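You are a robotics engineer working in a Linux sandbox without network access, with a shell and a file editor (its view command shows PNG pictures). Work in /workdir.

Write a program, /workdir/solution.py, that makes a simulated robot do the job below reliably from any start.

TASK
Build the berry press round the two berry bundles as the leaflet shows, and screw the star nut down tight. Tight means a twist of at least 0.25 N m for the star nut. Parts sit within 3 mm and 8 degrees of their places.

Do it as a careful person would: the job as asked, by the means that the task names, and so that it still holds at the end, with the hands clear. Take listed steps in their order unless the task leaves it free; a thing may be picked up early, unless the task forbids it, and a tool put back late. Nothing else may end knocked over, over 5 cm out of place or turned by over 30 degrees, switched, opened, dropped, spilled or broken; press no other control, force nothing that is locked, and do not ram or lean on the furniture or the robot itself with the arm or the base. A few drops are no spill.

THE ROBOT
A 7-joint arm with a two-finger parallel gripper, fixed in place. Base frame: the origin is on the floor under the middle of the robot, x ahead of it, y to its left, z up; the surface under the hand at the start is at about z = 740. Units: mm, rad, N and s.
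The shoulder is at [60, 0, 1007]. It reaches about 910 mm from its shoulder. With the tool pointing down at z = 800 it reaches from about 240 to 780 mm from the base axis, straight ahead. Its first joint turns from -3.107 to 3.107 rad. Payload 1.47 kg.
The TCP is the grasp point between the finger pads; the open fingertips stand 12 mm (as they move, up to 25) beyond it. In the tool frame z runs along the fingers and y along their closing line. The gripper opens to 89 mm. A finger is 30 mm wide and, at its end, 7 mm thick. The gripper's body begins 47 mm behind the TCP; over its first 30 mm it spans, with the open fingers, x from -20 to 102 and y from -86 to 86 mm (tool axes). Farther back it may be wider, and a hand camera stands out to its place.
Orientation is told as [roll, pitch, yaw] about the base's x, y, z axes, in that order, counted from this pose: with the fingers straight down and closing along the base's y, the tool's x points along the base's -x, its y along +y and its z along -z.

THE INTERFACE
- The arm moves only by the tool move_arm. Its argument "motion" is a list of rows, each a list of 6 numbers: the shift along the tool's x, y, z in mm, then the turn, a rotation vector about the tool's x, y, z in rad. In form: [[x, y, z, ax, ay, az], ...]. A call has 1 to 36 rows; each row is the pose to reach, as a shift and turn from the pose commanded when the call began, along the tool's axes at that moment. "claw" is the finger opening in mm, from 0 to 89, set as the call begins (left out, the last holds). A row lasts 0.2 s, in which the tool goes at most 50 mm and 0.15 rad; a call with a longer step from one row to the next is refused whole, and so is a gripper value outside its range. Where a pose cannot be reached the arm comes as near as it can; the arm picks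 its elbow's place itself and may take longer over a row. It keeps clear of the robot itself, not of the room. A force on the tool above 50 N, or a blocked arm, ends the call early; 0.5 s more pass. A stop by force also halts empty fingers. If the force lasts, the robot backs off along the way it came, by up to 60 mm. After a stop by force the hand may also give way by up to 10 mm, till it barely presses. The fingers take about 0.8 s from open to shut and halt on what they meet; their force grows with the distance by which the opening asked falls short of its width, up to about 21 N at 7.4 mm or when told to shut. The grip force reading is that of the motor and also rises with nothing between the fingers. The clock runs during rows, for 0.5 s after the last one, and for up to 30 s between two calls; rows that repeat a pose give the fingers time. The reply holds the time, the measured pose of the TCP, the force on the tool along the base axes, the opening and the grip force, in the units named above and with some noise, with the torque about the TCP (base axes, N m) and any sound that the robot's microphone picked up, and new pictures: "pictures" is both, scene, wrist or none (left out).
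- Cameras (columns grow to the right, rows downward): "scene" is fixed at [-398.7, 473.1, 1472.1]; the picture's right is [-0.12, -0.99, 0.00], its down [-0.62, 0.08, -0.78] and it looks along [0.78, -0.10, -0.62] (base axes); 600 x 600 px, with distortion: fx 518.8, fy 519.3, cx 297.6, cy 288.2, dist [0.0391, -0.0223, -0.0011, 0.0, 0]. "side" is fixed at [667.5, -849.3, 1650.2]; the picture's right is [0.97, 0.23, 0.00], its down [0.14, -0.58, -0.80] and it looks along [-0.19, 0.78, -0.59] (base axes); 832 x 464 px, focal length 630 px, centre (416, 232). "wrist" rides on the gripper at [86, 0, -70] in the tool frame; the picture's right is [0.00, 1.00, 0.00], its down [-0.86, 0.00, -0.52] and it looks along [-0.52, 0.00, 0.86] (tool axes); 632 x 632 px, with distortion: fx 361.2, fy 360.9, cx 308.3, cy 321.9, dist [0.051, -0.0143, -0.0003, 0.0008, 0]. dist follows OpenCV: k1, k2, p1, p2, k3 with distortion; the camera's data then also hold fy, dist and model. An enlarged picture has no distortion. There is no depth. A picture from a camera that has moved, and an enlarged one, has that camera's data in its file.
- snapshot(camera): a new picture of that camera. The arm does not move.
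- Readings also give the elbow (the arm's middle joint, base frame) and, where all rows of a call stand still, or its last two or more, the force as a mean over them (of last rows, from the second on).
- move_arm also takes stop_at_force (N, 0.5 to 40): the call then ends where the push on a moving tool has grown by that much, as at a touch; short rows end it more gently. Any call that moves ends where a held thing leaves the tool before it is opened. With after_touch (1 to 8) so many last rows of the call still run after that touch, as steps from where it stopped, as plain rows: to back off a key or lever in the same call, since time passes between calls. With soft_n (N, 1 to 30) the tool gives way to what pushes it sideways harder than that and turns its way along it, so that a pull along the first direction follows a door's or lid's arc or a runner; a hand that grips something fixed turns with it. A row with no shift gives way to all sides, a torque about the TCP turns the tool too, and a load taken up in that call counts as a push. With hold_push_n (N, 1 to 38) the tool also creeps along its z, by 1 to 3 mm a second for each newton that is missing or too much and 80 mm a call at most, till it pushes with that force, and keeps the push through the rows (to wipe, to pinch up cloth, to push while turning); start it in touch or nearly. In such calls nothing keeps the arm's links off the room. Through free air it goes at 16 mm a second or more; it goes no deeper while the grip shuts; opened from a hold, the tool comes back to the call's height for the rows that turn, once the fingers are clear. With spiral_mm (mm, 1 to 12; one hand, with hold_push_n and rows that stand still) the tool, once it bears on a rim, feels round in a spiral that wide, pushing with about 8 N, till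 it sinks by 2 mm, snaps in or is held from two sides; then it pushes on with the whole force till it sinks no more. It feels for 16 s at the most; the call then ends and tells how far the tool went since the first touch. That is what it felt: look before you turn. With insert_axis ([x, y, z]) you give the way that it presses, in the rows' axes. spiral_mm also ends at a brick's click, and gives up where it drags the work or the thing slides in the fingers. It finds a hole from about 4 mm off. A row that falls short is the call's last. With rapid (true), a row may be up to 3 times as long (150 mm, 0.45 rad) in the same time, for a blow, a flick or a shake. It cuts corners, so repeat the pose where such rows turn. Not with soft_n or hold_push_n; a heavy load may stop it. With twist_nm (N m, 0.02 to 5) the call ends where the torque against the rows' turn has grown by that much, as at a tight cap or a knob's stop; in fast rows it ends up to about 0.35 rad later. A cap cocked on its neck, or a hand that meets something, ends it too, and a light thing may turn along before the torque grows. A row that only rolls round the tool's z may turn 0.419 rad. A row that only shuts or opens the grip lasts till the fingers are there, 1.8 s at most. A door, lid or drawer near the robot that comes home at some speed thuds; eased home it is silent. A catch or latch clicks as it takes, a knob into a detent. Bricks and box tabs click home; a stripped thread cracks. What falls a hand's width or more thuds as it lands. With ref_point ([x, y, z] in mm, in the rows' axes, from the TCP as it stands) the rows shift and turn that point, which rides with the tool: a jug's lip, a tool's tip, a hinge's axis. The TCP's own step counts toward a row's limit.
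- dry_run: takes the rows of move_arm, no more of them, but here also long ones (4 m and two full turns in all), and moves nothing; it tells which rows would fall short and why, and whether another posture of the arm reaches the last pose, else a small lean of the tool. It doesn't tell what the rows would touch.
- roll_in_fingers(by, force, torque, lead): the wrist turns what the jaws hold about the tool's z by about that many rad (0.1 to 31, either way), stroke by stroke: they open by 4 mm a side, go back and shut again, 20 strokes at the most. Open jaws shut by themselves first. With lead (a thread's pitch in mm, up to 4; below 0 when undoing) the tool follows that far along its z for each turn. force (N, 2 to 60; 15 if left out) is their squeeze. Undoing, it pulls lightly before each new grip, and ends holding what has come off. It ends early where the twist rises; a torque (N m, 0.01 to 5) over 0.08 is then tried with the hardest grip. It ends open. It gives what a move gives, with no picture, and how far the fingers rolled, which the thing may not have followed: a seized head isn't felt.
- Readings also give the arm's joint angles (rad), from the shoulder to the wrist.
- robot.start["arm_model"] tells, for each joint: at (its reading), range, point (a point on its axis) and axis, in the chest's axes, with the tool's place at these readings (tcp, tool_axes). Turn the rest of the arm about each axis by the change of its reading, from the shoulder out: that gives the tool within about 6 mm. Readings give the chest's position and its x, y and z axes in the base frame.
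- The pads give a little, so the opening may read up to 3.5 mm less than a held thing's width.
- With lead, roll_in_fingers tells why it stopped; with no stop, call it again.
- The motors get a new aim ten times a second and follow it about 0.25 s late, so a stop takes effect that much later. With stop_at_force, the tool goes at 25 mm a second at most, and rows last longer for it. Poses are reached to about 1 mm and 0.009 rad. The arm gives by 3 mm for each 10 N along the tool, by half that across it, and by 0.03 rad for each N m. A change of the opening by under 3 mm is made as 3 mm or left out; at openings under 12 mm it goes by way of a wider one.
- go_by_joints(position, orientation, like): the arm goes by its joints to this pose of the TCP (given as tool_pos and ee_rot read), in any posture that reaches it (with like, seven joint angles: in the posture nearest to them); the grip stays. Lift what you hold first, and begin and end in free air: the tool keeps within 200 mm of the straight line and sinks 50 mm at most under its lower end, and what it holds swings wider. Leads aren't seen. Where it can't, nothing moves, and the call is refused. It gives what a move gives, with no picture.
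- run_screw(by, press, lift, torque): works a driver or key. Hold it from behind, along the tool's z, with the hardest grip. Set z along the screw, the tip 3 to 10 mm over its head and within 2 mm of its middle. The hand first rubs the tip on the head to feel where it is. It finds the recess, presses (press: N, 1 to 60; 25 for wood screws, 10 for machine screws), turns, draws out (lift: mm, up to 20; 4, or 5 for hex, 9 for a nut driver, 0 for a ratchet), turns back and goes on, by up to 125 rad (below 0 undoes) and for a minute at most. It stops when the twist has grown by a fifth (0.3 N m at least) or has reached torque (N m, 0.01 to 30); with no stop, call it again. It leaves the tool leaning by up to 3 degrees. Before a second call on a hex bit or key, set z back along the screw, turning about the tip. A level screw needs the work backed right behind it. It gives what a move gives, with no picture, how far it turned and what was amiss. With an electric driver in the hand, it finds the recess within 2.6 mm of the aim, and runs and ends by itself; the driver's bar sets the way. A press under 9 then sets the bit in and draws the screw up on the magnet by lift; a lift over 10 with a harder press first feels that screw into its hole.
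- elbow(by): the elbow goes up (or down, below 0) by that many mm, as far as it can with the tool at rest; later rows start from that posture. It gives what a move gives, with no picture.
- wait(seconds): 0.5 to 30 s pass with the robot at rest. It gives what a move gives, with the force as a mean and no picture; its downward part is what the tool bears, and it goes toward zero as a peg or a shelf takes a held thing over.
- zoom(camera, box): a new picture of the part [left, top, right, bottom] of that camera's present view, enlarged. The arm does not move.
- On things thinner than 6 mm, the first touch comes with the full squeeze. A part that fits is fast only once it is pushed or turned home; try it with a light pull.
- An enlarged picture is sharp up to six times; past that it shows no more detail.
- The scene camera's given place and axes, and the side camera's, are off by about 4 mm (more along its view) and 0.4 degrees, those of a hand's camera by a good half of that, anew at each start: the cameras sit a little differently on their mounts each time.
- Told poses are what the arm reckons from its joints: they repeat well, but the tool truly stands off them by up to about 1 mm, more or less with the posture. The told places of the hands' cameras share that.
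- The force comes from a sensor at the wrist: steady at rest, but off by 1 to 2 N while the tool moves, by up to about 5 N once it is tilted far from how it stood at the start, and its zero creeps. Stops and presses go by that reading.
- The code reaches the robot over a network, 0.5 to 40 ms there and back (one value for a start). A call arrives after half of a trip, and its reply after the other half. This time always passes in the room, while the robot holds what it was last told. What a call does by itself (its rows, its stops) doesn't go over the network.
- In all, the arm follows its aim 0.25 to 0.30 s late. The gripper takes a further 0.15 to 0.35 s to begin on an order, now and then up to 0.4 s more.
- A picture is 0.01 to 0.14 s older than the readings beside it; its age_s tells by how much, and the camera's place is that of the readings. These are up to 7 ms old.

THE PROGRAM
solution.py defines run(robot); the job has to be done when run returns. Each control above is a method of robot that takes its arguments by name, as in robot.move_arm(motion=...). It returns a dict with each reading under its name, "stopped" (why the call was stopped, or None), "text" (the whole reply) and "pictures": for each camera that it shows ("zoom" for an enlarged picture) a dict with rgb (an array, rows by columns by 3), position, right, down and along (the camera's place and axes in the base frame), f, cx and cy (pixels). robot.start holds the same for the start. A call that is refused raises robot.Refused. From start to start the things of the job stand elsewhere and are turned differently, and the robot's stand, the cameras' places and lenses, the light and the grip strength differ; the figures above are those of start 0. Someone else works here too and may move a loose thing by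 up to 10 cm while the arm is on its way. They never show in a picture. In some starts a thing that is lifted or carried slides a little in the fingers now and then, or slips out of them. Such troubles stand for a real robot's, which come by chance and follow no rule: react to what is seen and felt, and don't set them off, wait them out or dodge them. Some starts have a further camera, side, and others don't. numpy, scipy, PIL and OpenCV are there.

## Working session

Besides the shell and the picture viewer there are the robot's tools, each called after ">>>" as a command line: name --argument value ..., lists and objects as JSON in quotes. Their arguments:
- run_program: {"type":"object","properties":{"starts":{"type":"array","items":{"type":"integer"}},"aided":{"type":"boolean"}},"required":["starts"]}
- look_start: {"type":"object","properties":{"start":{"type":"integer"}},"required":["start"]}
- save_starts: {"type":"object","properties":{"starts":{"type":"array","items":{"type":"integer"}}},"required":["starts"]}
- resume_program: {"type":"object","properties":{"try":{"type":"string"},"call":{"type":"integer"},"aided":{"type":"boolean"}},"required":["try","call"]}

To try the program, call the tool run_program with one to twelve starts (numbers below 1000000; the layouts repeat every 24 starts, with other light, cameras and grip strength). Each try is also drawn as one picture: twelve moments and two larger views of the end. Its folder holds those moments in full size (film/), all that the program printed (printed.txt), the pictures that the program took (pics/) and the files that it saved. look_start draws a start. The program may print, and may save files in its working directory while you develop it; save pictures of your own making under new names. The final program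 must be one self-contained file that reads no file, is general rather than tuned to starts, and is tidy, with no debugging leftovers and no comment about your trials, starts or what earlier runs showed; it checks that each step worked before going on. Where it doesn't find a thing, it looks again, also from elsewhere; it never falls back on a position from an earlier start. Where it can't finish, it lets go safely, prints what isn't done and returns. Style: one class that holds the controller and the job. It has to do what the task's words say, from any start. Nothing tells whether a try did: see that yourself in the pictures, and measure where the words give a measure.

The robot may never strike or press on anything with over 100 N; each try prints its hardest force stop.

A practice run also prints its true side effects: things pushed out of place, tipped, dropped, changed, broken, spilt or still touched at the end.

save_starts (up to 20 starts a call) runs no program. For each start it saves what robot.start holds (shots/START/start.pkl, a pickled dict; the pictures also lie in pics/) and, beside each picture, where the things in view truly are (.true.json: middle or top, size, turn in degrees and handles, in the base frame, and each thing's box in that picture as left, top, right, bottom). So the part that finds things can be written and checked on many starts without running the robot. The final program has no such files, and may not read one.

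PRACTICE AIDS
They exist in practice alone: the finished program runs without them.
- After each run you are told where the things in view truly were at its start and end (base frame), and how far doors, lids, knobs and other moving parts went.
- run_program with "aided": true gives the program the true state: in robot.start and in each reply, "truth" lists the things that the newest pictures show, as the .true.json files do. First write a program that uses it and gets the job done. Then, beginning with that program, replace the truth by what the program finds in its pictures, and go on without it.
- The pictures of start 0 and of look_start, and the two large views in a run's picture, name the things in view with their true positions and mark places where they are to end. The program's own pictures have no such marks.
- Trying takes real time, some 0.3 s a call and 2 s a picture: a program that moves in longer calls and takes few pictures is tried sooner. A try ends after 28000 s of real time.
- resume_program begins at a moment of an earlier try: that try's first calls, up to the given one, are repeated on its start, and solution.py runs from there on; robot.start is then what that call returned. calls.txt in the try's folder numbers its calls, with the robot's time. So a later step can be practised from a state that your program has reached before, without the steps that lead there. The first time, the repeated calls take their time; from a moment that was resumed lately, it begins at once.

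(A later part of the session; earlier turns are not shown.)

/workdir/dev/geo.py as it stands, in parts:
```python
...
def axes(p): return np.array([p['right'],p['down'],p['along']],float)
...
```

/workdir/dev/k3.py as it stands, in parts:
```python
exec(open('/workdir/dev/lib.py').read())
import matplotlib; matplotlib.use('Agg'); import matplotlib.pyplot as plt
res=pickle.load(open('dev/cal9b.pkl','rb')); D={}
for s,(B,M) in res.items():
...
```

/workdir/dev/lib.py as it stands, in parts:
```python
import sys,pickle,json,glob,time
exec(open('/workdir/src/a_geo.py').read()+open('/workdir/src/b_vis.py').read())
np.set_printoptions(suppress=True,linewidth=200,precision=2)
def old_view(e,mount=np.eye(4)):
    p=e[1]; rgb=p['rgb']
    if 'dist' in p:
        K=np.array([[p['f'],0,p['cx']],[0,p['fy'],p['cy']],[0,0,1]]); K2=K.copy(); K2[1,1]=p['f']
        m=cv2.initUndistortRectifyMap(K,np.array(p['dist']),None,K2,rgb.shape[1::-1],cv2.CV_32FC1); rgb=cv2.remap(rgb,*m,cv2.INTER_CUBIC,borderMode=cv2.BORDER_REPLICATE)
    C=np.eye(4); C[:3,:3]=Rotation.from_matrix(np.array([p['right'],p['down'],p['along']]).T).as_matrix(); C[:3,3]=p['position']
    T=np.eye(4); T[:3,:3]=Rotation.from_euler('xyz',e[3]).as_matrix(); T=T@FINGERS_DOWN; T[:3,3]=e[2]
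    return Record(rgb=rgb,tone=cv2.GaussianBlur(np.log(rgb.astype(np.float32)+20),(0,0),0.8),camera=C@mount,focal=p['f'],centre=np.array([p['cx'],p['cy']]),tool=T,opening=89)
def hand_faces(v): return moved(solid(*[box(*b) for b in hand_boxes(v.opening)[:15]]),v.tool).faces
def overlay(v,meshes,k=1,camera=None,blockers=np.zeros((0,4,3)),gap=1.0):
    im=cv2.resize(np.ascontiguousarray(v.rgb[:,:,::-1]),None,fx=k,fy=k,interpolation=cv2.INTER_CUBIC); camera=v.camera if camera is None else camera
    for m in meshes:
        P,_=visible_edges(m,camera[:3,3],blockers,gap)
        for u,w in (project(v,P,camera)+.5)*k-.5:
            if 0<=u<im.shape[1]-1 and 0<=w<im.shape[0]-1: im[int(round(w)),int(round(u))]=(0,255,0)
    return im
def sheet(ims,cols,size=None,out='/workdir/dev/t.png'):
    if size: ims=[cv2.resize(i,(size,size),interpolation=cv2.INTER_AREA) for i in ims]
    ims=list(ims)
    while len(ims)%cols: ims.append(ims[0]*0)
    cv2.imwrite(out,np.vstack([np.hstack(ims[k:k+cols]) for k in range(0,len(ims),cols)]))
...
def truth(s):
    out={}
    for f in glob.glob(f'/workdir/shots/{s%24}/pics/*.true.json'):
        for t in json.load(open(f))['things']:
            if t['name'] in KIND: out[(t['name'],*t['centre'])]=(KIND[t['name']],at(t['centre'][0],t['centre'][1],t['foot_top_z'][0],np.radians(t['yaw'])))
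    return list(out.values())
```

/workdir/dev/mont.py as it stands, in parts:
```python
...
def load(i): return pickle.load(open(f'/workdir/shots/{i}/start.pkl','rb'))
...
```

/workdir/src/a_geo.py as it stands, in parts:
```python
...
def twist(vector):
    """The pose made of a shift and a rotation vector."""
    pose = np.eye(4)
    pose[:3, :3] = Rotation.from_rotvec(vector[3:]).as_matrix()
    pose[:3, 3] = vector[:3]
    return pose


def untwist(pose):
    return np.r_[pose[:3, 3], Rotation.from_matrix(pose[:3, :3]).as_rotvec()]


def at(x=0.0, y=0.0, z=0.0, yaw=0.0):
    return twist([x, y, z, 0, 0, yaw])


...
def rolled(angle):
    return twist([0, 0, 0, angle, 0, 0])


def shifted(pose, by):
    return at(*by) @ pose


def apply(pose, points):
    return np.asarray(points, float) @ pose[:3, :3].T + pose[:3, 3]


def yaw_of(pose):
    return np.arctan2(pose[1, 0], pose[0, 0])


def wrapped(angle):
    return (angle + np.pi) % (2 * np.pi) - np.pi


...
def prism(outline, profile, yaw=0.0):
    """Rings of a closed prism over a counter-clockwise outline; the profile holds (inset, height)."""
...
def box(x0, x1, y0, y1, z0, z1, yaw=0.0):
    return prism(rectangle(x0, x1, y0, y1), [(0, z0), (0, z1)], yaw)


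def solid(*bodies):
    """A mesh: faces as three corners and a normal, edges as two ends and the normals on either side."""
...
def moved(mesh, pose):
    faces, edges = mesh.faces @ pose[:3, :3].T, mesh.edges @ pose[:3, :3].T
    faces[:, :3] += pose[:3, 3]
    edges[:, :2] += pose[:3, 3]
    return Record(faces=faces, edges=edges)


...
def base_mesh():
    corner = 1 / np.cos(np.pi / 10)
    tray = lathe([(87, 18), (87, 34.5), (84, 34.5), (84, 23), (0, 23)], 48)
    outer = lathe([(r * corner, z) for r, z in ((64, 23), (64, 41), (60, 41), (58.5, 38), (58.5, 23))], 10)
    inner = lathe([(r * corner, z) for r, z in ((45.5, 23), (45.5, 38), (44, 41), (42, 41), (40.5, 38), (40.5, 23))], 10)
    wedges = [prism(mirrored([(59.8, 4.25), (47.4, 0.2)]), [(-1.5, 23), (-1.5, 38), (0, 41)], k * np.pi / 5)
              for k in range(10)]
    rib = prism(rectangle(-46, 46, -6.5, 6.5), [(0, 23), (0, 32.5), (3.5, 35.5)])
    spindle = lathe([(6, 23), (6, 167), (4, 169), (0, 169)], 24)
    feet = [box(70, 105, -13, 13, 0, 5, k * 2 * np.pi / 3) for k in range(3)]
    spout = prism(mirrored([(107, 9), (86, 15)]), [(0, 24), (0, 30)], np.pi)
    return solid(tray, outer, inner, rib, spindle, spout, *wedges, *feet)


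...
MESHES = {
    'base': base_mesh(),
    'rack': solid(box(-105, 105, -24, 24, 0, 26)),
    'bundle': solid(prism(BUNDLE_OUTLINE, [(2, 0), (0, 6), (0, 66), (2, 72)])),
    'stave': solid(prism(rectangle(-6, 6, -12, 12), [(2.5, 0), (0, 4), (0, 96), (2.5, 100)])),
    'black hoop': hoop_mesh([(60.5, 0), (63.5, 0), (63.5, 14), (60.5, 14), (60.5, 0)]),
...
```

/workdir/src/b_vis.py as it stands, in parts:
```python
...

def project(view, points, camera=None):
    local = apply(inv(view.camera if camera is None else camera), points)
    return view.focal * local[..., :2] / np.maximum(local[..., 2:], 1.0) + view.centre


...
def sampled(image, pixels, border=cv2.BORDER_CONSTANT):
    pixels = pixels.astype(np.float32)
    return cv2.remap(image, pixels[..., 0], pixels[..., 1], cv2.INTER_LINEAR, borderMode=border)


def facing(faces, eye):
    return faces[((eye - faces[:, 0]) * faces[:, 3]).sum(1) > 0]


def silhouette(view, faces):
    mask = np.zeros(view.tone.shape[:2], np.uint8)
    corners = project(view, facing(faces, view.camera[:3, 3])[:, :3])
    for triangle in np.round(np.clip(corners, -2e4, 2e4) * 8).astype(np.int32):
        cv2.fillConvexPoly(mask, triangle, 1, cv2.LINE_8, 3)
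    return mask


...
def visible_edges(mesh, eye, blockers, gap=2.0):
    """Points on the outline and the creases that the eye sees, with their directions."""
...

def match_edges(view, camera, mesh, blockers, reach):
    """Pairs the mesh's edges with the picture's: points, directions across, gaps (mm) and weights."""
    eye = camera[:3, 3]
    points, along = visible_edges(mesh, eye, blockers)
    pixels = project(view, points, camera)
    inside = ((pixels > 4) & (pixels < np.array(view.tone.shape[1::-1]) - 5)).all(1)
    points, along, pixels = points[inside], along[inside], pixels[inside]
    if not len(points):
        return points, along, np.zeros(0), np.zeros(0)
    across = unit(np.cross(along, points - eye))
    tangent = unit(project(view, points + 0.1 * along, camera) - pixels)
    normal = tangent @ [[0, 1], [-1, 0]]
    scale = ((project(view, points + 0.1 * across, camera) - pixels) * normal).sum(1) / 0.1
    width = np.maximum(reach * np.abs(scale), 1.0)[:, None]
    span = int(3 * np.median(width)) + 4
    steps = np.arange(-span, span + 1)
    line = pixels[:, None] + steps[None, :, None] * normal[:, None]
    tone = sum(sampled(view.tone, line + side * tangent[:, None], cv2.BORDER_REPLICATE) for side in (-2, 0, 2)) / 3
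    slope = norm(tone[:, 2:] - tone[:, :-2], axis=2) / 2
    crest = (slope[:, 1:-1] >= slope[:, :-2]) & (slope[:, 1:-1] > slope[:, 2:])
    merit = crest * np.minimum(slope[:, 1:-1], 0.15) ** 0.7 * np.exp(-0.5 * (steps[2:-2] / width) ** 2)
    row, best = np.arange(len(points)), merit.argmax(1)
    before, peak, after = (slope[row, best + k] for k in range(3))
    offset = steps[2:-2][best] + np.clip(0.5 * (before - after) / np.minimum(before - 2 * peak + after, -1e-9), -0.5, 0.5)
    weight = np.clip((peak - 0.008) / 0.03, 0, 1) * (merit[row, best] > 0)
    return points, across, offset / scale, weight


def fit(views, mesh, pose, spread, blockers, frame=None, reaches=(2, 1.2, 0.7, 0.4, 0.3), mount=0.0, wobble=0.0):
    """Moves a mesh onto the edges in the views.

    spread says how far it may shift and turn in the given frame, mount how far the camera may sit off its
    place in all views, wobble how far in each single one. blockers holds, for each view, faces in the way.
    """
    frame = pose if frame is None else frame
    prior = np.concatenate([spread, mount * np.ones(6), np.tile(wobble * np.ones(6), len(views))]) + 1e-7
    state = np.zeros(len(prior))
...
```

View /workdir/dev/t.png

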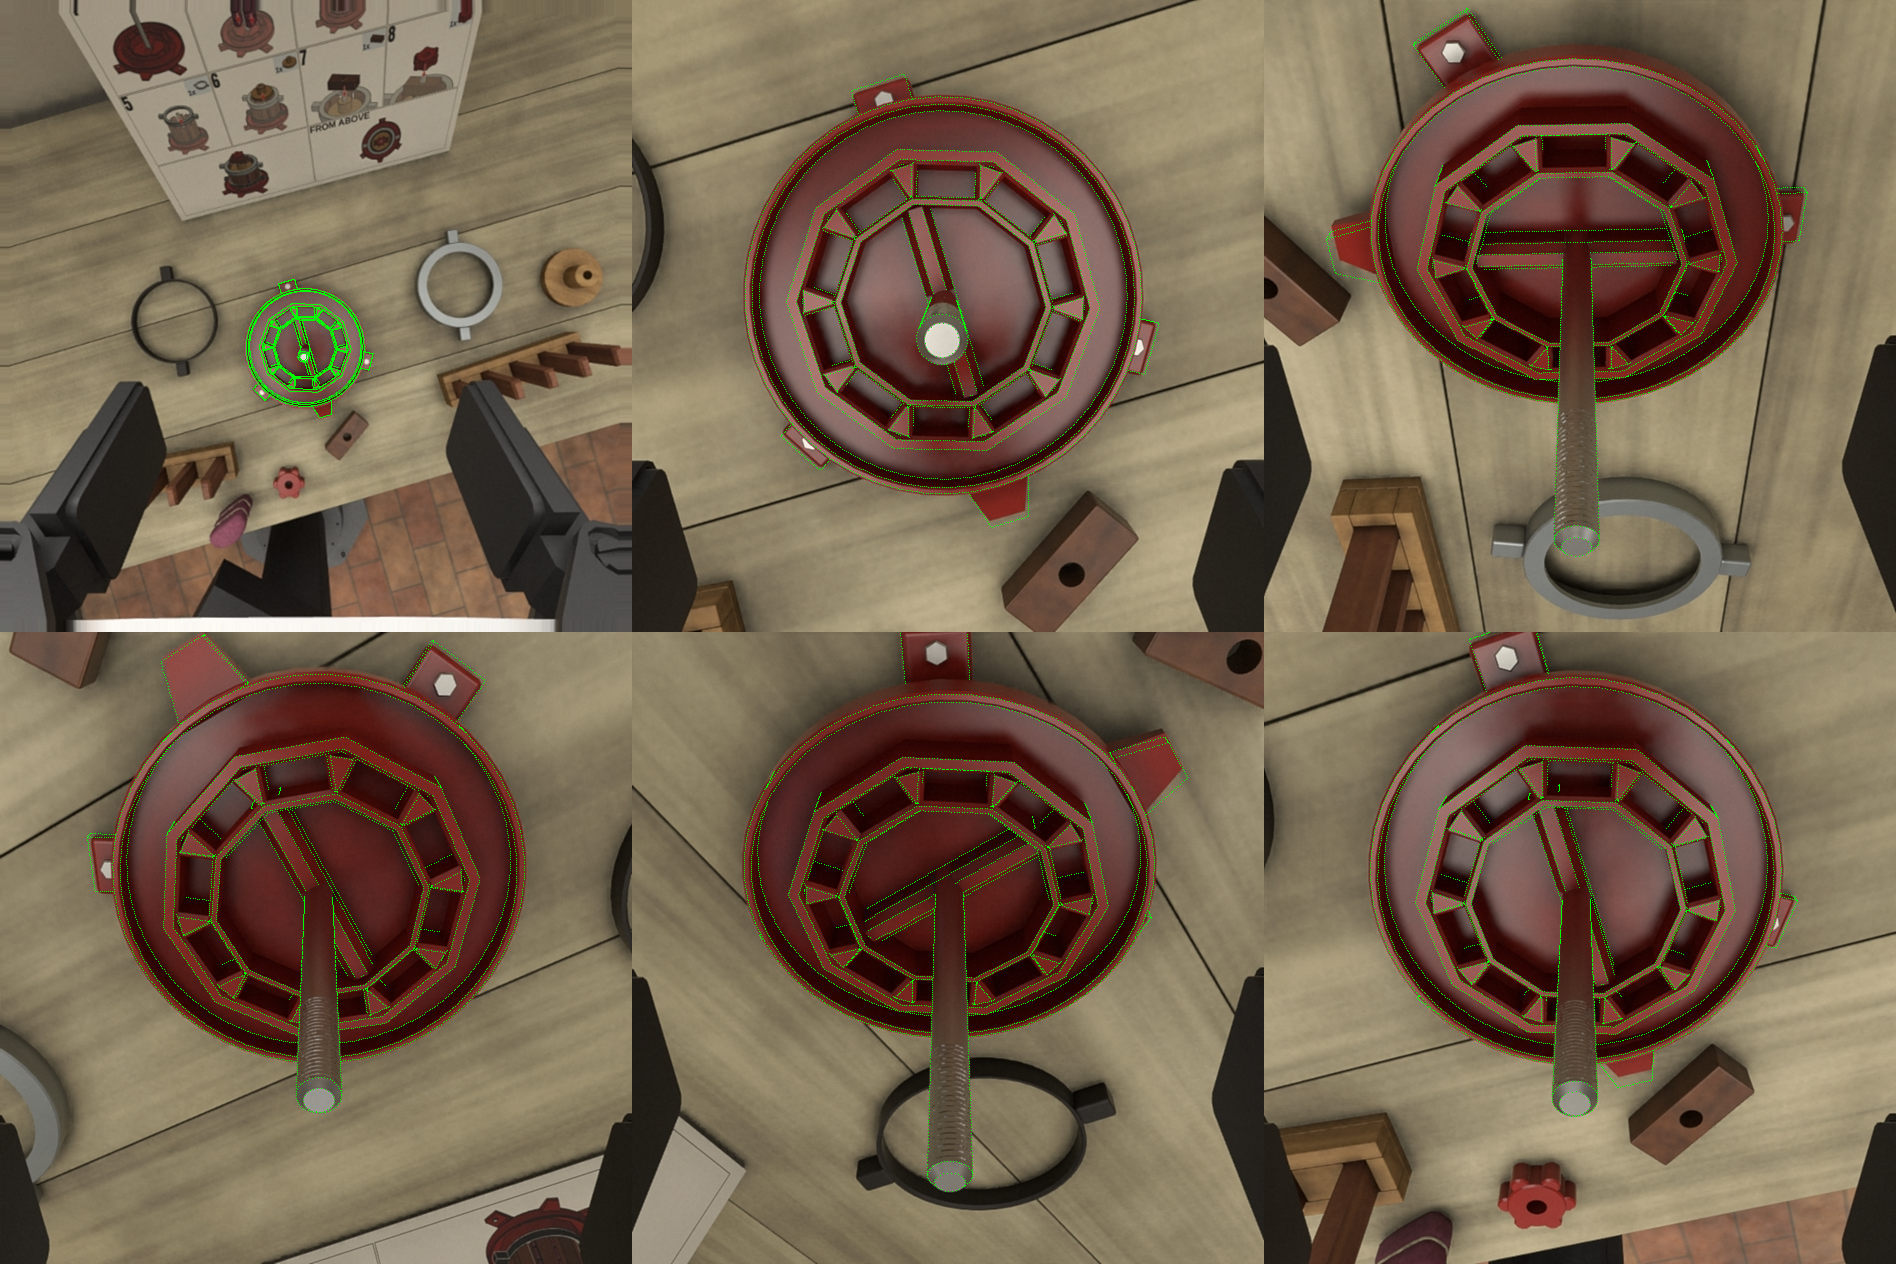

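```bash
cd /workdir; python - <<'E'
s=open('dev/k3.py').read()
s=s.replace("import matplotlib; matplotlib.use('Agg'); import matplotlib.pyplot as plt\n","")
s=s[:s.index('fig,ax')]+'''
ims=[np.full((600,600,3),255,np.uint8) for _ in range(3)]; cols=[(0,160,0),(200,0,200),(0,80,160),(0,0,0),(200,120,0),(0,200,255),(120,120,120),(0,0,255),(200,200,0)]
lo=[-.5,-.5,-2.5]; hi=[1.7,.9,.7]
for n,((k,x),c) in enumerate(zip(D.items(),cols)):
    x=np.concatenate(x); print(k,len(x),np.percentile(x,[5,50,95],axis=0).T.ravel()); x=x[np.random.permutation(len(x))[:1500]]
    u=((x-lo)/(np.array(hi)-lo)*600).astype(int)
    for im,(i,j) in zip(ims,((0,1),(0,2),(1,2))):
        for p in u: cv2.circle(im,(int(p[i]),600-int(p[j])),1,c,-1)
    cv2.putText(ims[0],k,(480,20+20*n),0,.6,c,2)
sheet(ims,3)
'''
open('dev/k3.py','w').write(s)
E
python dev/k3.py
```

```text
0 0 [ 0.03 -0.2   4.91] | 0 2 [ 0.03 -0.21  4.98] | 0 4 [ 0.03 -0.2   4.99] | 0 5 [ 0.03 -0.19  5.06] | 
2 0 [ 0.06 -0.22  4.87] | 2 2 [ 0.06 -0.22  4.92] | 2 4 [ 0.06 -0.22  4.93] | 2 5 [ 0.06 -0.22  5.  ] | 
5 0 [ 0.08 -0.24  4.73] | 5 2 [ 0.08 -0.24  4.72] | 5 4 [ 0.08 -0.23  4.89] | 5 5 [ 0.08 -0.23  4.91] | 
7 0 [ 0.09 -0.2   5.17] | 7 2 [ 0.09 -0.2   5.06] | 7 4 [ 0.09 -0.2   5.16] | 7 5 [ 0.09 -0.2   5.1 ] | 
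9 0 [ 0.09 -0.23  4.85] | 9 2 [ 0.09 -0.23  4.88] | 9 4 [ 0.09 -0.23  4.92] | 9 5 [ 0.09 -0.23  4.87] | 
15 0 [ 0.13 -0.25  4.79] | 15 2 [ 0.13 -0.25  4.86] | 15 4 [ 0.13 -0.25  4.9 ] | 15 5 [ 0.12 -0.25  4.93] | 
table 264761 [-0.01 -0.    0.02 -0.02 -0.    0.02 -0.38 -0.    0.16]
bundle 53709 [ 0.09  0.43  0.52  0.06  0.33  0.39 -1.5  -0.76 -0.43]
stave 47833 [ 0.18  0.31  0.38 -0.21 -0.11  0.   -1.36 -0.89 -0.32]
black hoop 26083 [-0.02  0.01  0.05 -0.06  0.02  0.15 -1.71 -1.01 -0.51]
top hoop 54787 [-0.1  -0.09 -0.01  0.02  0.18  0.2  -0.69  0.01  0.29]
plate 42354 [ 0.13  0.16  0.24 -0.3  -0.17 -0.13 -0.88 -0.15 -0.01]
block 33827 [ 0.08  0.19  0.3  -0.16  0.    0.09 -1.42 -0.55 -0.31]
base 760697 [ 0.11  0.67  1.43 -0.05  0.12  0.18 -2.54 -1.01 -0.18]
rack 53401 [ 0.12  0.16  0.21 -0.26 -0.15 -0.09 -0.8  -0.35 -0.12]
```

View /workdir/dev/t.png

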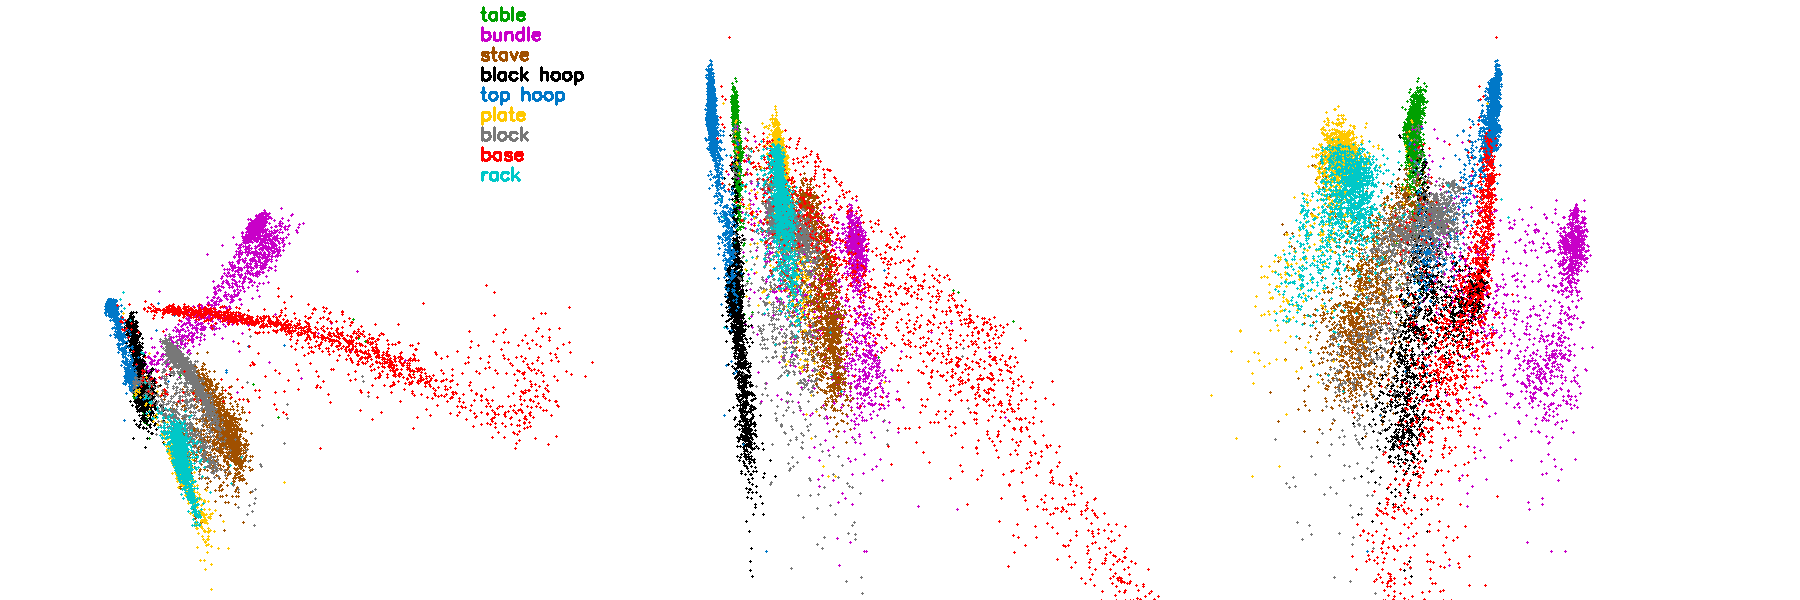

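```bash
cd /workdir; cat > dev/k4.py <<'E'
exec(open('/workdir/dev/lib.py').read())
res=pickle.load(open('dev/cal9b.pkl','rb')); ims=[]
for s,(B,M) in res.items():
    L=pickle.load(open(f'runs/009_start{s}/log.pkl','rb')); v=old_view(L[2],M)
    g=np.arange(-600,600,2.); X,Y=np.meshgrid(g,g[75:375]); P=apply(B,np.dstack([-Y,-X,X*0])); im=sampled(v.rgb,project(v,P))
    l=np.log(cv2.GaussianBlur(im.astype(np.float32),(0,0),1)+6); F=np.dstack([l[...,0]-l[...,1],l[...,2]-l[...,1],l[...,1]]); ref=np.median(F[150:290,150:450].reshape(-1,3),0); F-=ref
    print(s,np.percentile(F[20:80,270:330].reshape(-1,3),[25,50,75],axis=0).T.ravel())
    ims.append(np.hstack([im[...,::-1],np.clip(np.dstack([F[...,1]*800+128,F[...,1]*0+128,F[...,0]*800+128]),0,255).astype(np.uint8)]))
sheet(ims,1); im=cv2.imread('dev/t.png'); cv2.imwrite('dev/t.png',cv2.resize(np.hstack([im[:900],im[900:]]),None,fx=.8,fy=.8,interpolation=cv2.INTER_AREA))
E
python dev/k4.py
```

```text
0 [-0.02 -0.02 -0.01  0.1   0.1   0.1  -0.1   0.16  0.19]
2 [-0.03 -0.03 -0.01  0.09  0.1   0.1  -0.03  0.27  0.31]
5 [-0.03 -0.02 -0.01  0.08  0.09  0.1  -0.1   0.21  0.26]
7 [-0.02 -0.02 -0.01  0.08  0.09  0.09 -0.16  0.13  0.15]
9 [-0.03 -0.03  0.01  0.09  0.09  0.1  -0.18  0.25  0.28]
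15 [-0.03 -0.03 -0.01  0.09  0.09  0.1  -0.08  0.19  0.21]
```

View /workdir/dev/t.png

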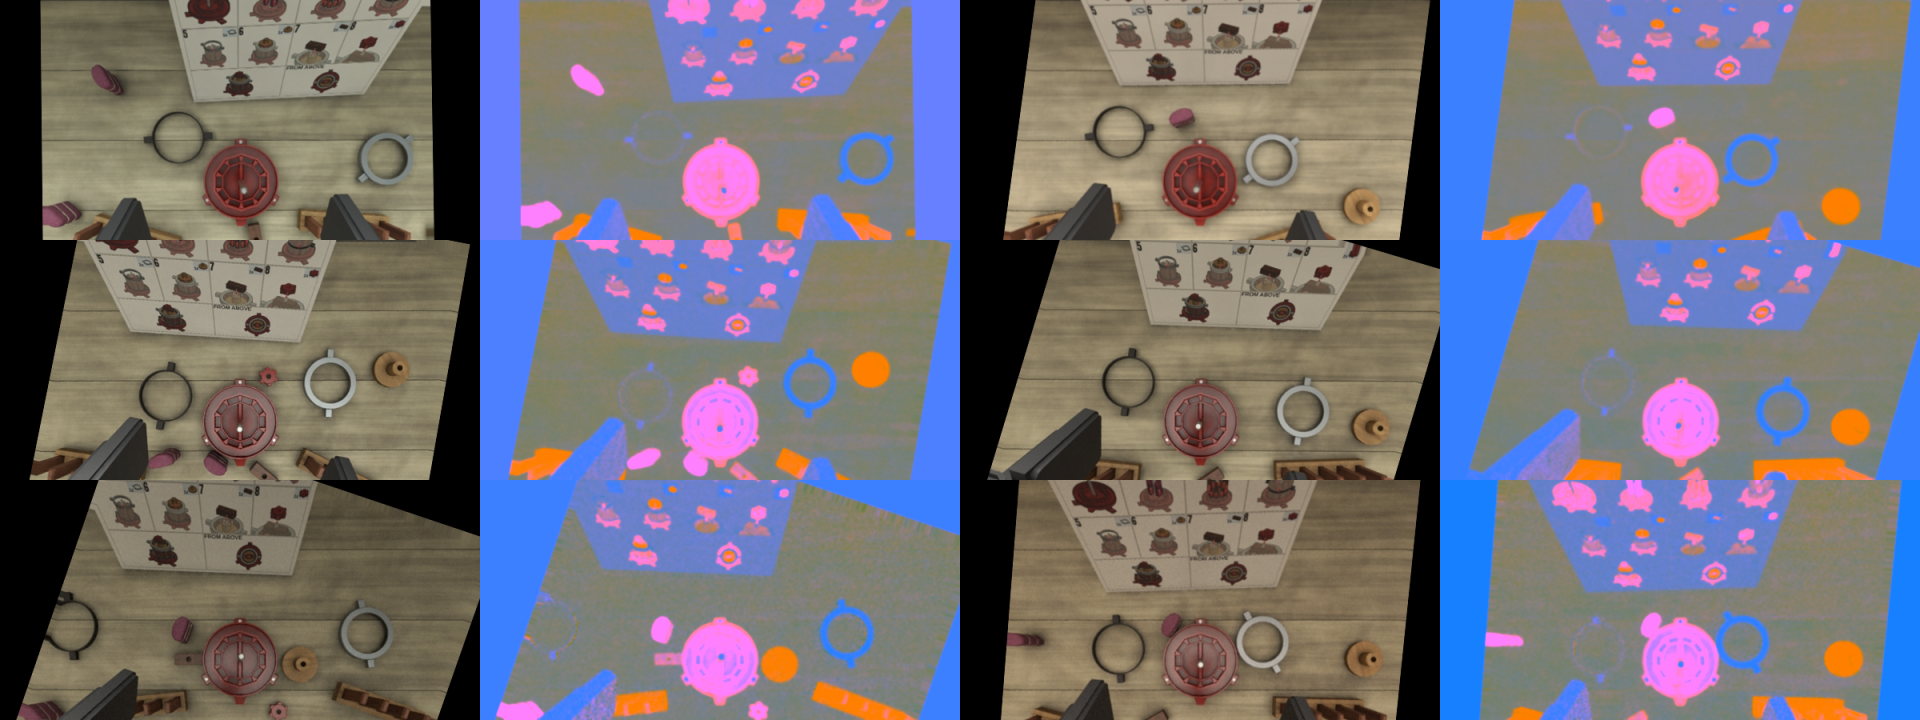

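```bash
cd /workdir; python - <<'E'
s=open('src/b_vis.py').read()
s=s[:s.index('def fit(')]+'''def fit(views, mesh, pose, spread, blockers, frame=None, reaches=(2, 1.2, 0.7, 0.4, 0.3)):
    """Moves a mesh onto the edges in the views, within a spread of shifts and turns in the given frame."""
    frame = pose if frame is None else frame
    spread = np.array(spread, float) + 1e-7
    state = np.zeros(6)
    for reach in reaches:
        pivot = frame @ twist(state * spread)
        shape = moved(mesh, pivot @ inv(frame) @ pose)
        found = [match_edges(view, shape, np.concatenate([view.hand, blockers]), reach) for view in views]
        points, across, gaps, weights, limits = (np.concatenate(items) for items in zip(*found))
        rows = np.c_[across @ frame[:3, :3], np.cross(points - pivot[:3, 3], across) @ frame[:3, :3]] * spread
        change = np.zeros(6)
        for _ in range(8):
            trust = 4 * weights / (1 + ((rows @ change - gaps) / (reach * limits)) ** 2)
            change = np.linalg.solve((rows.T * trust) @ rows + np.eye(6), (rows.T * trust) @ gaps - state)
        state += change
    hits = weights * (np.abs(rows @ change - gaps) < limits)
    return Record(pose=frame @ twist(state * spread) @ inv(frame) @ pose, quality=hits.sum() / (len(hits) + 5))


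def align(view, mesh, poses, blockers, shifts):
    """Of these poses, each tried at these shifts, the one whose edges lie best on the picture's."""
    slope = np.abs(cv2.Sobel(view.tone, -1, 1, 0)) + np.abs(cv2.Sobel(view.tone, -1, 0, 1))
    slope = cv2.GaussianBlur(np.minimum(norm(slope, axis=2) / 8, 0.05), (0, 0), 1.5)
    points, _ = visible_edges(moved(mesh, poses[0]), view.camera[:3, 3], np.concatenate([view.hand, blockers]))
    points = apply(inv(poses[0]), points[::len(points) // 400 + 1])
    if not len(points):
        return poses[0]
    merit = np.array([sampled(slope, project(view, apply(pose, points) + shifts[:, None])).mean(1) for pose in poses])
    best, shift = np.unravel_index(merit.argmax(), merit.shape)
    return shifted(poses[best], shifts[shift])


def lattice(axes, *spans, step=0.8):
    """Shifts along the given axes (columns), up to a span to either side."""
    return np.array(list(product(*(np.arange(-span, span + 0.01, step) for span in spans)))) @ axes.T


# Shades of each colour from lit to dark, as log red/green, log blue/green and log green over the table's.
SHADES = {
    'table': [(0, 0, 0.2), (0, 0, -0.45)],
    'paper': [(-0.025, 0.095, 0.35), (-0.02, 0.09, -0.2)],
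    'purple': [(0.40, 0.37, -0.4), (0.50, 0.30, -1.2), (0.40, 0.20, -1.6)],
    'brown': [(0.12, 0.09, -0.35), (0.22, -0.02, -0.5), (0.31, -0.12, -0.9), (0.37, -0.20, -1.3), (0.24, -0.12, -1.4)],
    'tan': [(0.15, -0.14, 0.05), (0.17, -0.17, -0.4), (0.23, -0.30, -0.85)],
    'red': [(0.12, 0.18, -0.2), (0.40, 0.16, -0.6), (0.70, 0.11, -1.05), (1.0, 0.03, -1.5), (1.5, -0.05, -2.5)],
    'black': [(0, 0.12, -0.9), (0.01, 0.02, -0.85), (0.03, -0.02, -1.8)],
    'grey': [(-0.095, 0.19, 0.3), (-0.09, 0.17, -0.2), (-0.035, 0.05, -0.6)],
}


def tint_of(rgb):
    red, green, blue = cv2.split(np.log(cv2.GaussianBlur(rgb.astype(np.float32), (0, 0), 1.0) + 6))
    return np.dstack([red - green, blue - green, green])


def likeness(tint, colours):
    """From -1 to 1: how much more the tints look like one of these colours than like any other."""
    scale = np.array([0.035, 0.035, 0.25], np.float32)
    own, other = np.full(tint.shape[:-1], 99.0, np.float32), np.full(tint.shape[:-1], 5.0, np.float32)
    for colour, shades in SHADES.items():
        shades = np.array(shades, np.float32) / scale
        nearest = own if colour in colours else other
        for first, run in zip(shades, np.diff(shades, axis=0)):
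            offset = tint / scale - first
            offset -= np.clip(offset @ run / (run @ run), 0, 1)[..., None] * run
            np.minimum(nearest, norm(offset, axis=-1), out=nearest)
    return np.clip((other - own) / 1.5, -1, 1)


def level_grid(centre, half, step):
    """A square of points on the level of its centre; columns run along x and rows along y."""
    line = np.arange(-round(half / step), round(half / step) + 1) * step
    x, y = np.meshgrid(line, line)
    return np.dstack([x, y, 0 * x]) + centre


def evidence(view, grid, colours):
    """The likeness on a grid; zero where the view has nothing to tell."""
    pixels = project(view, grid)
    return likeness(sampled(view.tint, pixels), colours) * sampled(view.open, pixels)


def outline_search(views, mesh, colours, poses, radius, step):
    """Slides the outlines of a mesh over the views; the poses share one place. Gives score and best pose."""
    corners = [apply(pose, mesh.faces[:, :3]) for pose in poses]
    centre = (corners[0].min((0, 1)) + corners[0].max((0, 1))) / 2
    reach = round(radius / step)
    scores = np.zeros((len(poses), 2 * reach + 1, 2 * reach + 1), np.float32)
    rim = np.ones((2 * round(4 / step) + 1,) * 2, np.uint8)
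    for view in views:
        eye = view.camera[:3, 3]
        cast = [(eye + (c - eye) * (eye[2] - centre[2]) / np.maximum(eye[2] - c[..., 2:], 20) - centre)[..., :2] / step
                for c in corners]
        half = min(int(np.abs(cast).max()) + len(rim), 250)
        seen = evidence(view, level_grid(centre, (half + reach) * step, step), colours)
        if not seen.any():
            continue
        for score, triangles in zip(scores, cast):
            inside = filled(triangles + half, (2 * half + 1,) * 2)
            around = cv2.dilate(inside, rim) - inside
            score += cv2.matchTemplate(seen, inside / np.float32(inside.sum() + 1), cv2.TM_CCORR)
            score -= cv2.matchTemplate(np.maximum(seen, 0), around / np.float32(around.sum() + 1), cv2.TM_CCORR)
    best, row, column = np.unravel_index(scores.argmax(), scores.shape)
    return scores.max(), shifted(poses[best], [(column - reach) * step, (row - reach) * step, 0])
'''
s=s.replace('''def project(view, points, camera=None):
    local = apply(inv(view.camera if camera is None else camera), points)''','''def project(view, points):
    local = apply(inv(view.camera), points)''')
s=s.replace('''def silhouette(view, faces):
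    mask = np.zeros(view.tone.shape[:2], np.uint8)
    corners = project(view, facing(faces, view.camera[:3, 3])[:, :3])
    for triangle in np.round(np.clip(corners, -2e4, 2e4) * 8).astype(np.int32):
        cv2.fillConvexPoly(mask, triangle, 1, cv2.LINE_8, 3)
    return mask
''','''def filled(triangles, shape):
    mask = np.zeros(shape, np.uint8)
    for triangle in np.round(np.clip(triangles, -2e4, 2e4) * 8).astype(np.int32):
        cv2.fillConvexPoly(mask, triangle, 1, cv2.LINE_8, 3)
    return mask


def silhouette(view, faces):
    faces = facing(faces, view.camera[:3, 3])[:, :3]
    ahead = (apply(inv(view.camera), faces)[..., 2] > 1).all(1)
    return filled(project(view, faces[ahead]), view.tone.shape[:2])
''')
a=s.index('def match_edges'); b=s.index('def fit(')
m=s[a:b].replace('view, camera, mesh','view, mesh').replace('eye = camera[','eye = view.camera[').replace(', camera)',')')
m=m.replace('gaps (mm) and weights."""','gaps, weights and tolerances."""').replace('np.zeros(0), np.zeros(0)','np.zeros(0), np.zeros(0), np.zeros(0)').replace('offset / scale, weight','offset / scale, weight, np.maximum(0.5, 1.2 / np.abs(scale))')
s=s[:a]+m+s[b:]
open('src/b_vis.py','w').write(s)
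s=open('src/a_geo.py').read()
s=s.replace("""    'rack': solid""","""    'leaflet': solid(apply(rolled(np.pi / 2), prism([(0, 0), (145, 0), (145, 263)], [(0, -209), (0, 209)]))),
    'rack': solid""")
s=s.replace("[(0, 24), (0, 30)], np.pi)","[(0, 19), (0, 25)], np.pi)").replace("box(70, 105, -13, 13, 0, 5,","box(70, 104, -13, 13, 0, 5,")
open('src/a_geo.py','w').write(s)
s=open('dev/lib.py').read()
s=s.replace("    return Record(rgb=rgb,","    v=Record(rgb=rgb,tint=tint_of(rgb),").replace("opening=89)\n","opening=89); v.hand=hand_faces(v); return v\n").replace("project(v,P,camera)","project(v,P)")
open('dev/lib.py','w').write(s)
E
cat > dev/k5.py <<'E'
exec(open('/workdir/dev/lib.py').read())
res=pickle.load(open('dev/cal9b.pkl','rb')); ims=[]
COL={'leaflet':['paper'],'loaded':['tan','brown'],'bundle':['purple'],'black hoop':['black'],'top hoop':['grey'],'plate':['tan'],'block':['brown'],'nut':['red']}
PER={'loaded':np.pi,'bundle':2*np.pi,'black hoop':np.pi,'top hoop':np.pi,'plate':.1,'block':np.pi,'nut':np.pi/3}
st=[moved(MESHES['stave'],at(44*k,0,8)) for k in range(-2,3)]+[MESHES['rack']]
MESHES['loaded']=Record(faces=np.concatenate([m.faces for m in st]),edges=np.concatenate([m.edges for m in st]))
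for s,(B,M) in res.items():
    t0=time.time(); L=pickle.load(open(f'runs/009_start{s}/log.pkl','rb')); V=[old_view(e,M) for e in L[:3]]
    a=np.linspace(0,6.28,200); ring=np.concatenate([apply(B,np.c_[r*np.cos(a),r*np.sin(a),a*0]) for r in (120,140,160)])
    ref=np.median(sampled(V[2].tint,project(V[2],ring[None]))[0],0)
    for v in V: v.tint-=ref; v.open=1-cv2.dilate(silhouette(v,v.hand),np.ones((9,9))).astype(np.float32)
    G=level_grid(B[:3,3],700,5); tab=sum(evidence(v,G,['table'])>.3 for v in V)>0
    tab=cv2.morphologyEx(cv2.morphologyEx(tab.astype(np.uint8),cv2.MORPH_CLOSE,np.ones((3,3))),cv2.MORPH_OPEN,np.ones((7,7)))
    n,lab,stt,_=cv2.connectedComponentsWithStats(tab); hull=cv2.convexHull(G[lab==1+stt[1:,4].argmax()][:,:2].astype(np.float32))[:,0]
    print(s,np.percentile(apply(inv(B),np.c_[hull,hull[:,0]*0])[:,:2],[0,100],axis=0).T.ravel())
    found=[('base',B)]
    def cover(k,T):
        for v in V: v.open*=1-cv2.dilate(silhouette(v,moved(MESHES[k],T).faces),np.ones((5,5)))
    cover('base',B); T=B@at(200)
    for r,stp in((150,8),(60,4),(20,4)): q,T=outline_search(V,MESHES['leaflet'],['paper'],[T@at(yaw=y) for y in np.linspace(-1,1,7)*r*.001],r,stp)
    print('  leaflet',round(q,2),untwist(inv(B)@T)[[0,1,5]]); cover('leaflet',T); found.append(('leaflet',T))
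    for v in V:
        m=np.zeros((632,632),np.uint8); cv2.fillPoly(m,[project(v,np.c_[hull,hull[:,0]*0+740]).astype(np.int32)],1); v.open*=m
    tr=truth(s)
    for k in ('loaded','loaded','bundle','bundle','top hoop','plate','block','nut','black hoop'):
        h=MESHES[k].faces[:,:3,2].max()/2; E=cv2.GaussianBlur(sum(np.maximum(evidence(v,G+[0,0,h],COL[k]),0) for v in V),(0,0),4); c=[]
        for _ in range(4):
            i=np.unravel_index(E.argmax(),E.shape); cv2.circle(E,(int(i[1]),int(i[0])),18,0,-1)
            q,T=outline_search(V,MESHES[k],COL[k],[at(*G[i],y) for y in np.arange(0,PER[k]-.01,np.pi/12)],90,3)
            c.append(outline_search(V,MESHES[k],COL[k],[T@at(yaw=y) for y in np.linspace(-.18,.18,7)],12,1.5))
        c.sort(key=lambda x:-x[0]); q,T=c[0]; cover(k,T); found.append((k,T))
        e=min([(norm((U-T)[:2,3]),np.degrees(wrapped(yaw_of(U)-yaw_of(T)))) for kk,U in tr if kk==k.replace('loaded','stave')]+[(99,0)])
        print('  ',k,np.array([x[0] for x in c]),np.round(e,1),end=';')
    print(time.time()-t0)
    if s in (9,15): ims+=[overlay(V[i],[moved(MESHES[k],T) for k,T in found],gap=3) for i in (1,2,0)]
sheet(ims,3)
E
python dev/k5.py
```

```text
0 [-252.09  462.24 -654.07  654.08]
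  leaflet 0.5 [191.61 -82.03  -0.07]
   loaded [1.3  1.29 1.22 1.2 ] [  1.5 179.4];   loaded [ 1.22  1.2   0.03 -0.19] [  1.9 179. ];   bundle [0.62 0.62 0.24 0.23] [  2.3 -15.4];   bundle [0.24 0.23 0.2  0.18] [  3.3 -14. ];   top hoop [1.46 1.45 1.45 1.44] [  0.8 178.4];   plate [0.86 0.85 0.84 0.  ] [  0.1 104.9];   block [1.39 0.02 0.01 0.  ] [1.4 1.9];   nut [ 0.74  0.74  0.74 -0.  ] [99  0];   black hoop [1.13 1.13 1.1  0.11] [   0.8 -179.4];8.485797882080078
2 [-258.39  464.31 -651.71  660.17]
  leaflet 0.62 [208.35  59.42  -0.06]
   loaded [ 1.35  1.31  1.19 -0.69] [   0.3 -179.4];   loaded [ 1.2   1.19 -0.01 -0.69] [  0.8 179.1];   bundle [0.41 0.41 0.39 0.36] [   4.6 -171.4];   bundle [0.36 0.35 0.3  0.3 ] [ 3.1 25. ];   top hoop [1.44 1.44 1.43 1.43] [0.7 1.4];   plate [1.86 1.85 1.85 0.  ] [ 1.6 75.6];   block [0.99 0.07 0.07 0.  ] [ 1.5 -1.9];   nut [1.72 1.72 1.71 0.  ] [99  0];   black hoop [0.94 0.94 0.92 0.92] [0.9 1.6];8.464967966079712
5 [-252.49  451.68 -669.22  647.52]
  leaflet 0.43 [213.58  82.11  -0.03]
   loaded [1.49 1.49 1.13 0.18] [   2.5 -178.1];   loaded [1.13 1.12 0.32 0.18] [  3.4 179.1];   bundle [ 0.28  0.27  0.   -0.  ] [  6.5 178. ];   bundle [ 0.01  0.    0.   -0.  ] [  0.8 179.7];   top hoop [1.27 1.27 1.26 1.26] [1.7 0.9];   plate [1.89 1.88 0.   0.  ] [  2.  127.7];   block [1.27 0.11 0.1  0.  ] [1.3 4.4];   nut [1.27 0.   0.   0.  ] [99  0];   black hoop [0.18 0.18 0.17 0.17] [  3.7 179.1];8.41597032546997
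7 [-252.96  463.34 -655.56  656.21]
  leaflet 0.47 [236.79  -8.41  -0.01]
   loaded [ 1.34  1.15  1.13 -0.27] [  0.7 179.6];   loaded [ 1.15  1.15  1.13 -0.34] [   2.3 -179.1];   bundle [0.28 0.12 0.   0.  ] [23.5 17.9];   bundle [0.12 0.   0.   0.  ] [4.6 0.1];   top hoop [1.75 1.74 1.73 1.73] [ 0.8 -0.1];   plate [1.84 1.83 1.82 1.81] [   0.8 -117.3];   block [0.75 0.74 0.06 0.  ] [  0.7 179.9];   nut [1.78 1.77 1.77 0.  ] [99  0];   black hoop [0.33 0.31 0.14 0.14] [ 1.  -0.1];8.578322410583496
9 [-257.25  457.26 -658.19  650.93]
  leaflet 0.39 [230.88 -87.76  -0.03]
   loaded [1.45 1.44 1.22 0.42] [  0.1 178.6];   loaded [ 1.22  1.22 -0.01 -0.34] [   0.6 -179.1];   bundle [0.37 0.36 0.34 0.11] [  4.  153.6];   bundle [0.13 0.11 0.1  0.  ] [11.7 -2. ];   top hoop [1.46 1.46 1.46 1.46] [ 1.6 -0.9];   plate [1.67 1.67 1.67 1.66] [  1.2 -89.3];   block [1.16 1.14 0.07 0.04] [  0.7 177.1];   nut [1.68 1.68 0.   0.  ] [99  0];   black hoop [0.96 0.96 0.93 0.93] [ 1.6 -0.1];8.71206521987915
15 [-243.33  456.68 -652.7   647.3 ]
  leaflet 0.56 [172.    24.     0.03]
   loaded [ 1.33  1.22 -0.12 -0.35] [  0.7 179. ];   loaded [ 1.22  1.21 -0.12 -0.39] [   0.9 -180. ];   bundle [0.83 0.81 0.21 0.21] [  5.5 -16. ];   bundle [0.23 0.21 0.21 0.2 ] [   8.3 -174.3];   top hoop [1.7  1.7  1.69 1.69] [  1.8 179. ];   plate [ 1.88  1.85  1.84 -0.23] [   1.1 -165. ];   block [1.26 1.24 0.01 0.  ] [ 1.1 -1. ];   nut [1.17 1.16 1.15 1.14] [99  0];   black hoop [0.55 0.55 0.53 0.51] [   1.1 -179.4];8.569305658340454
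```

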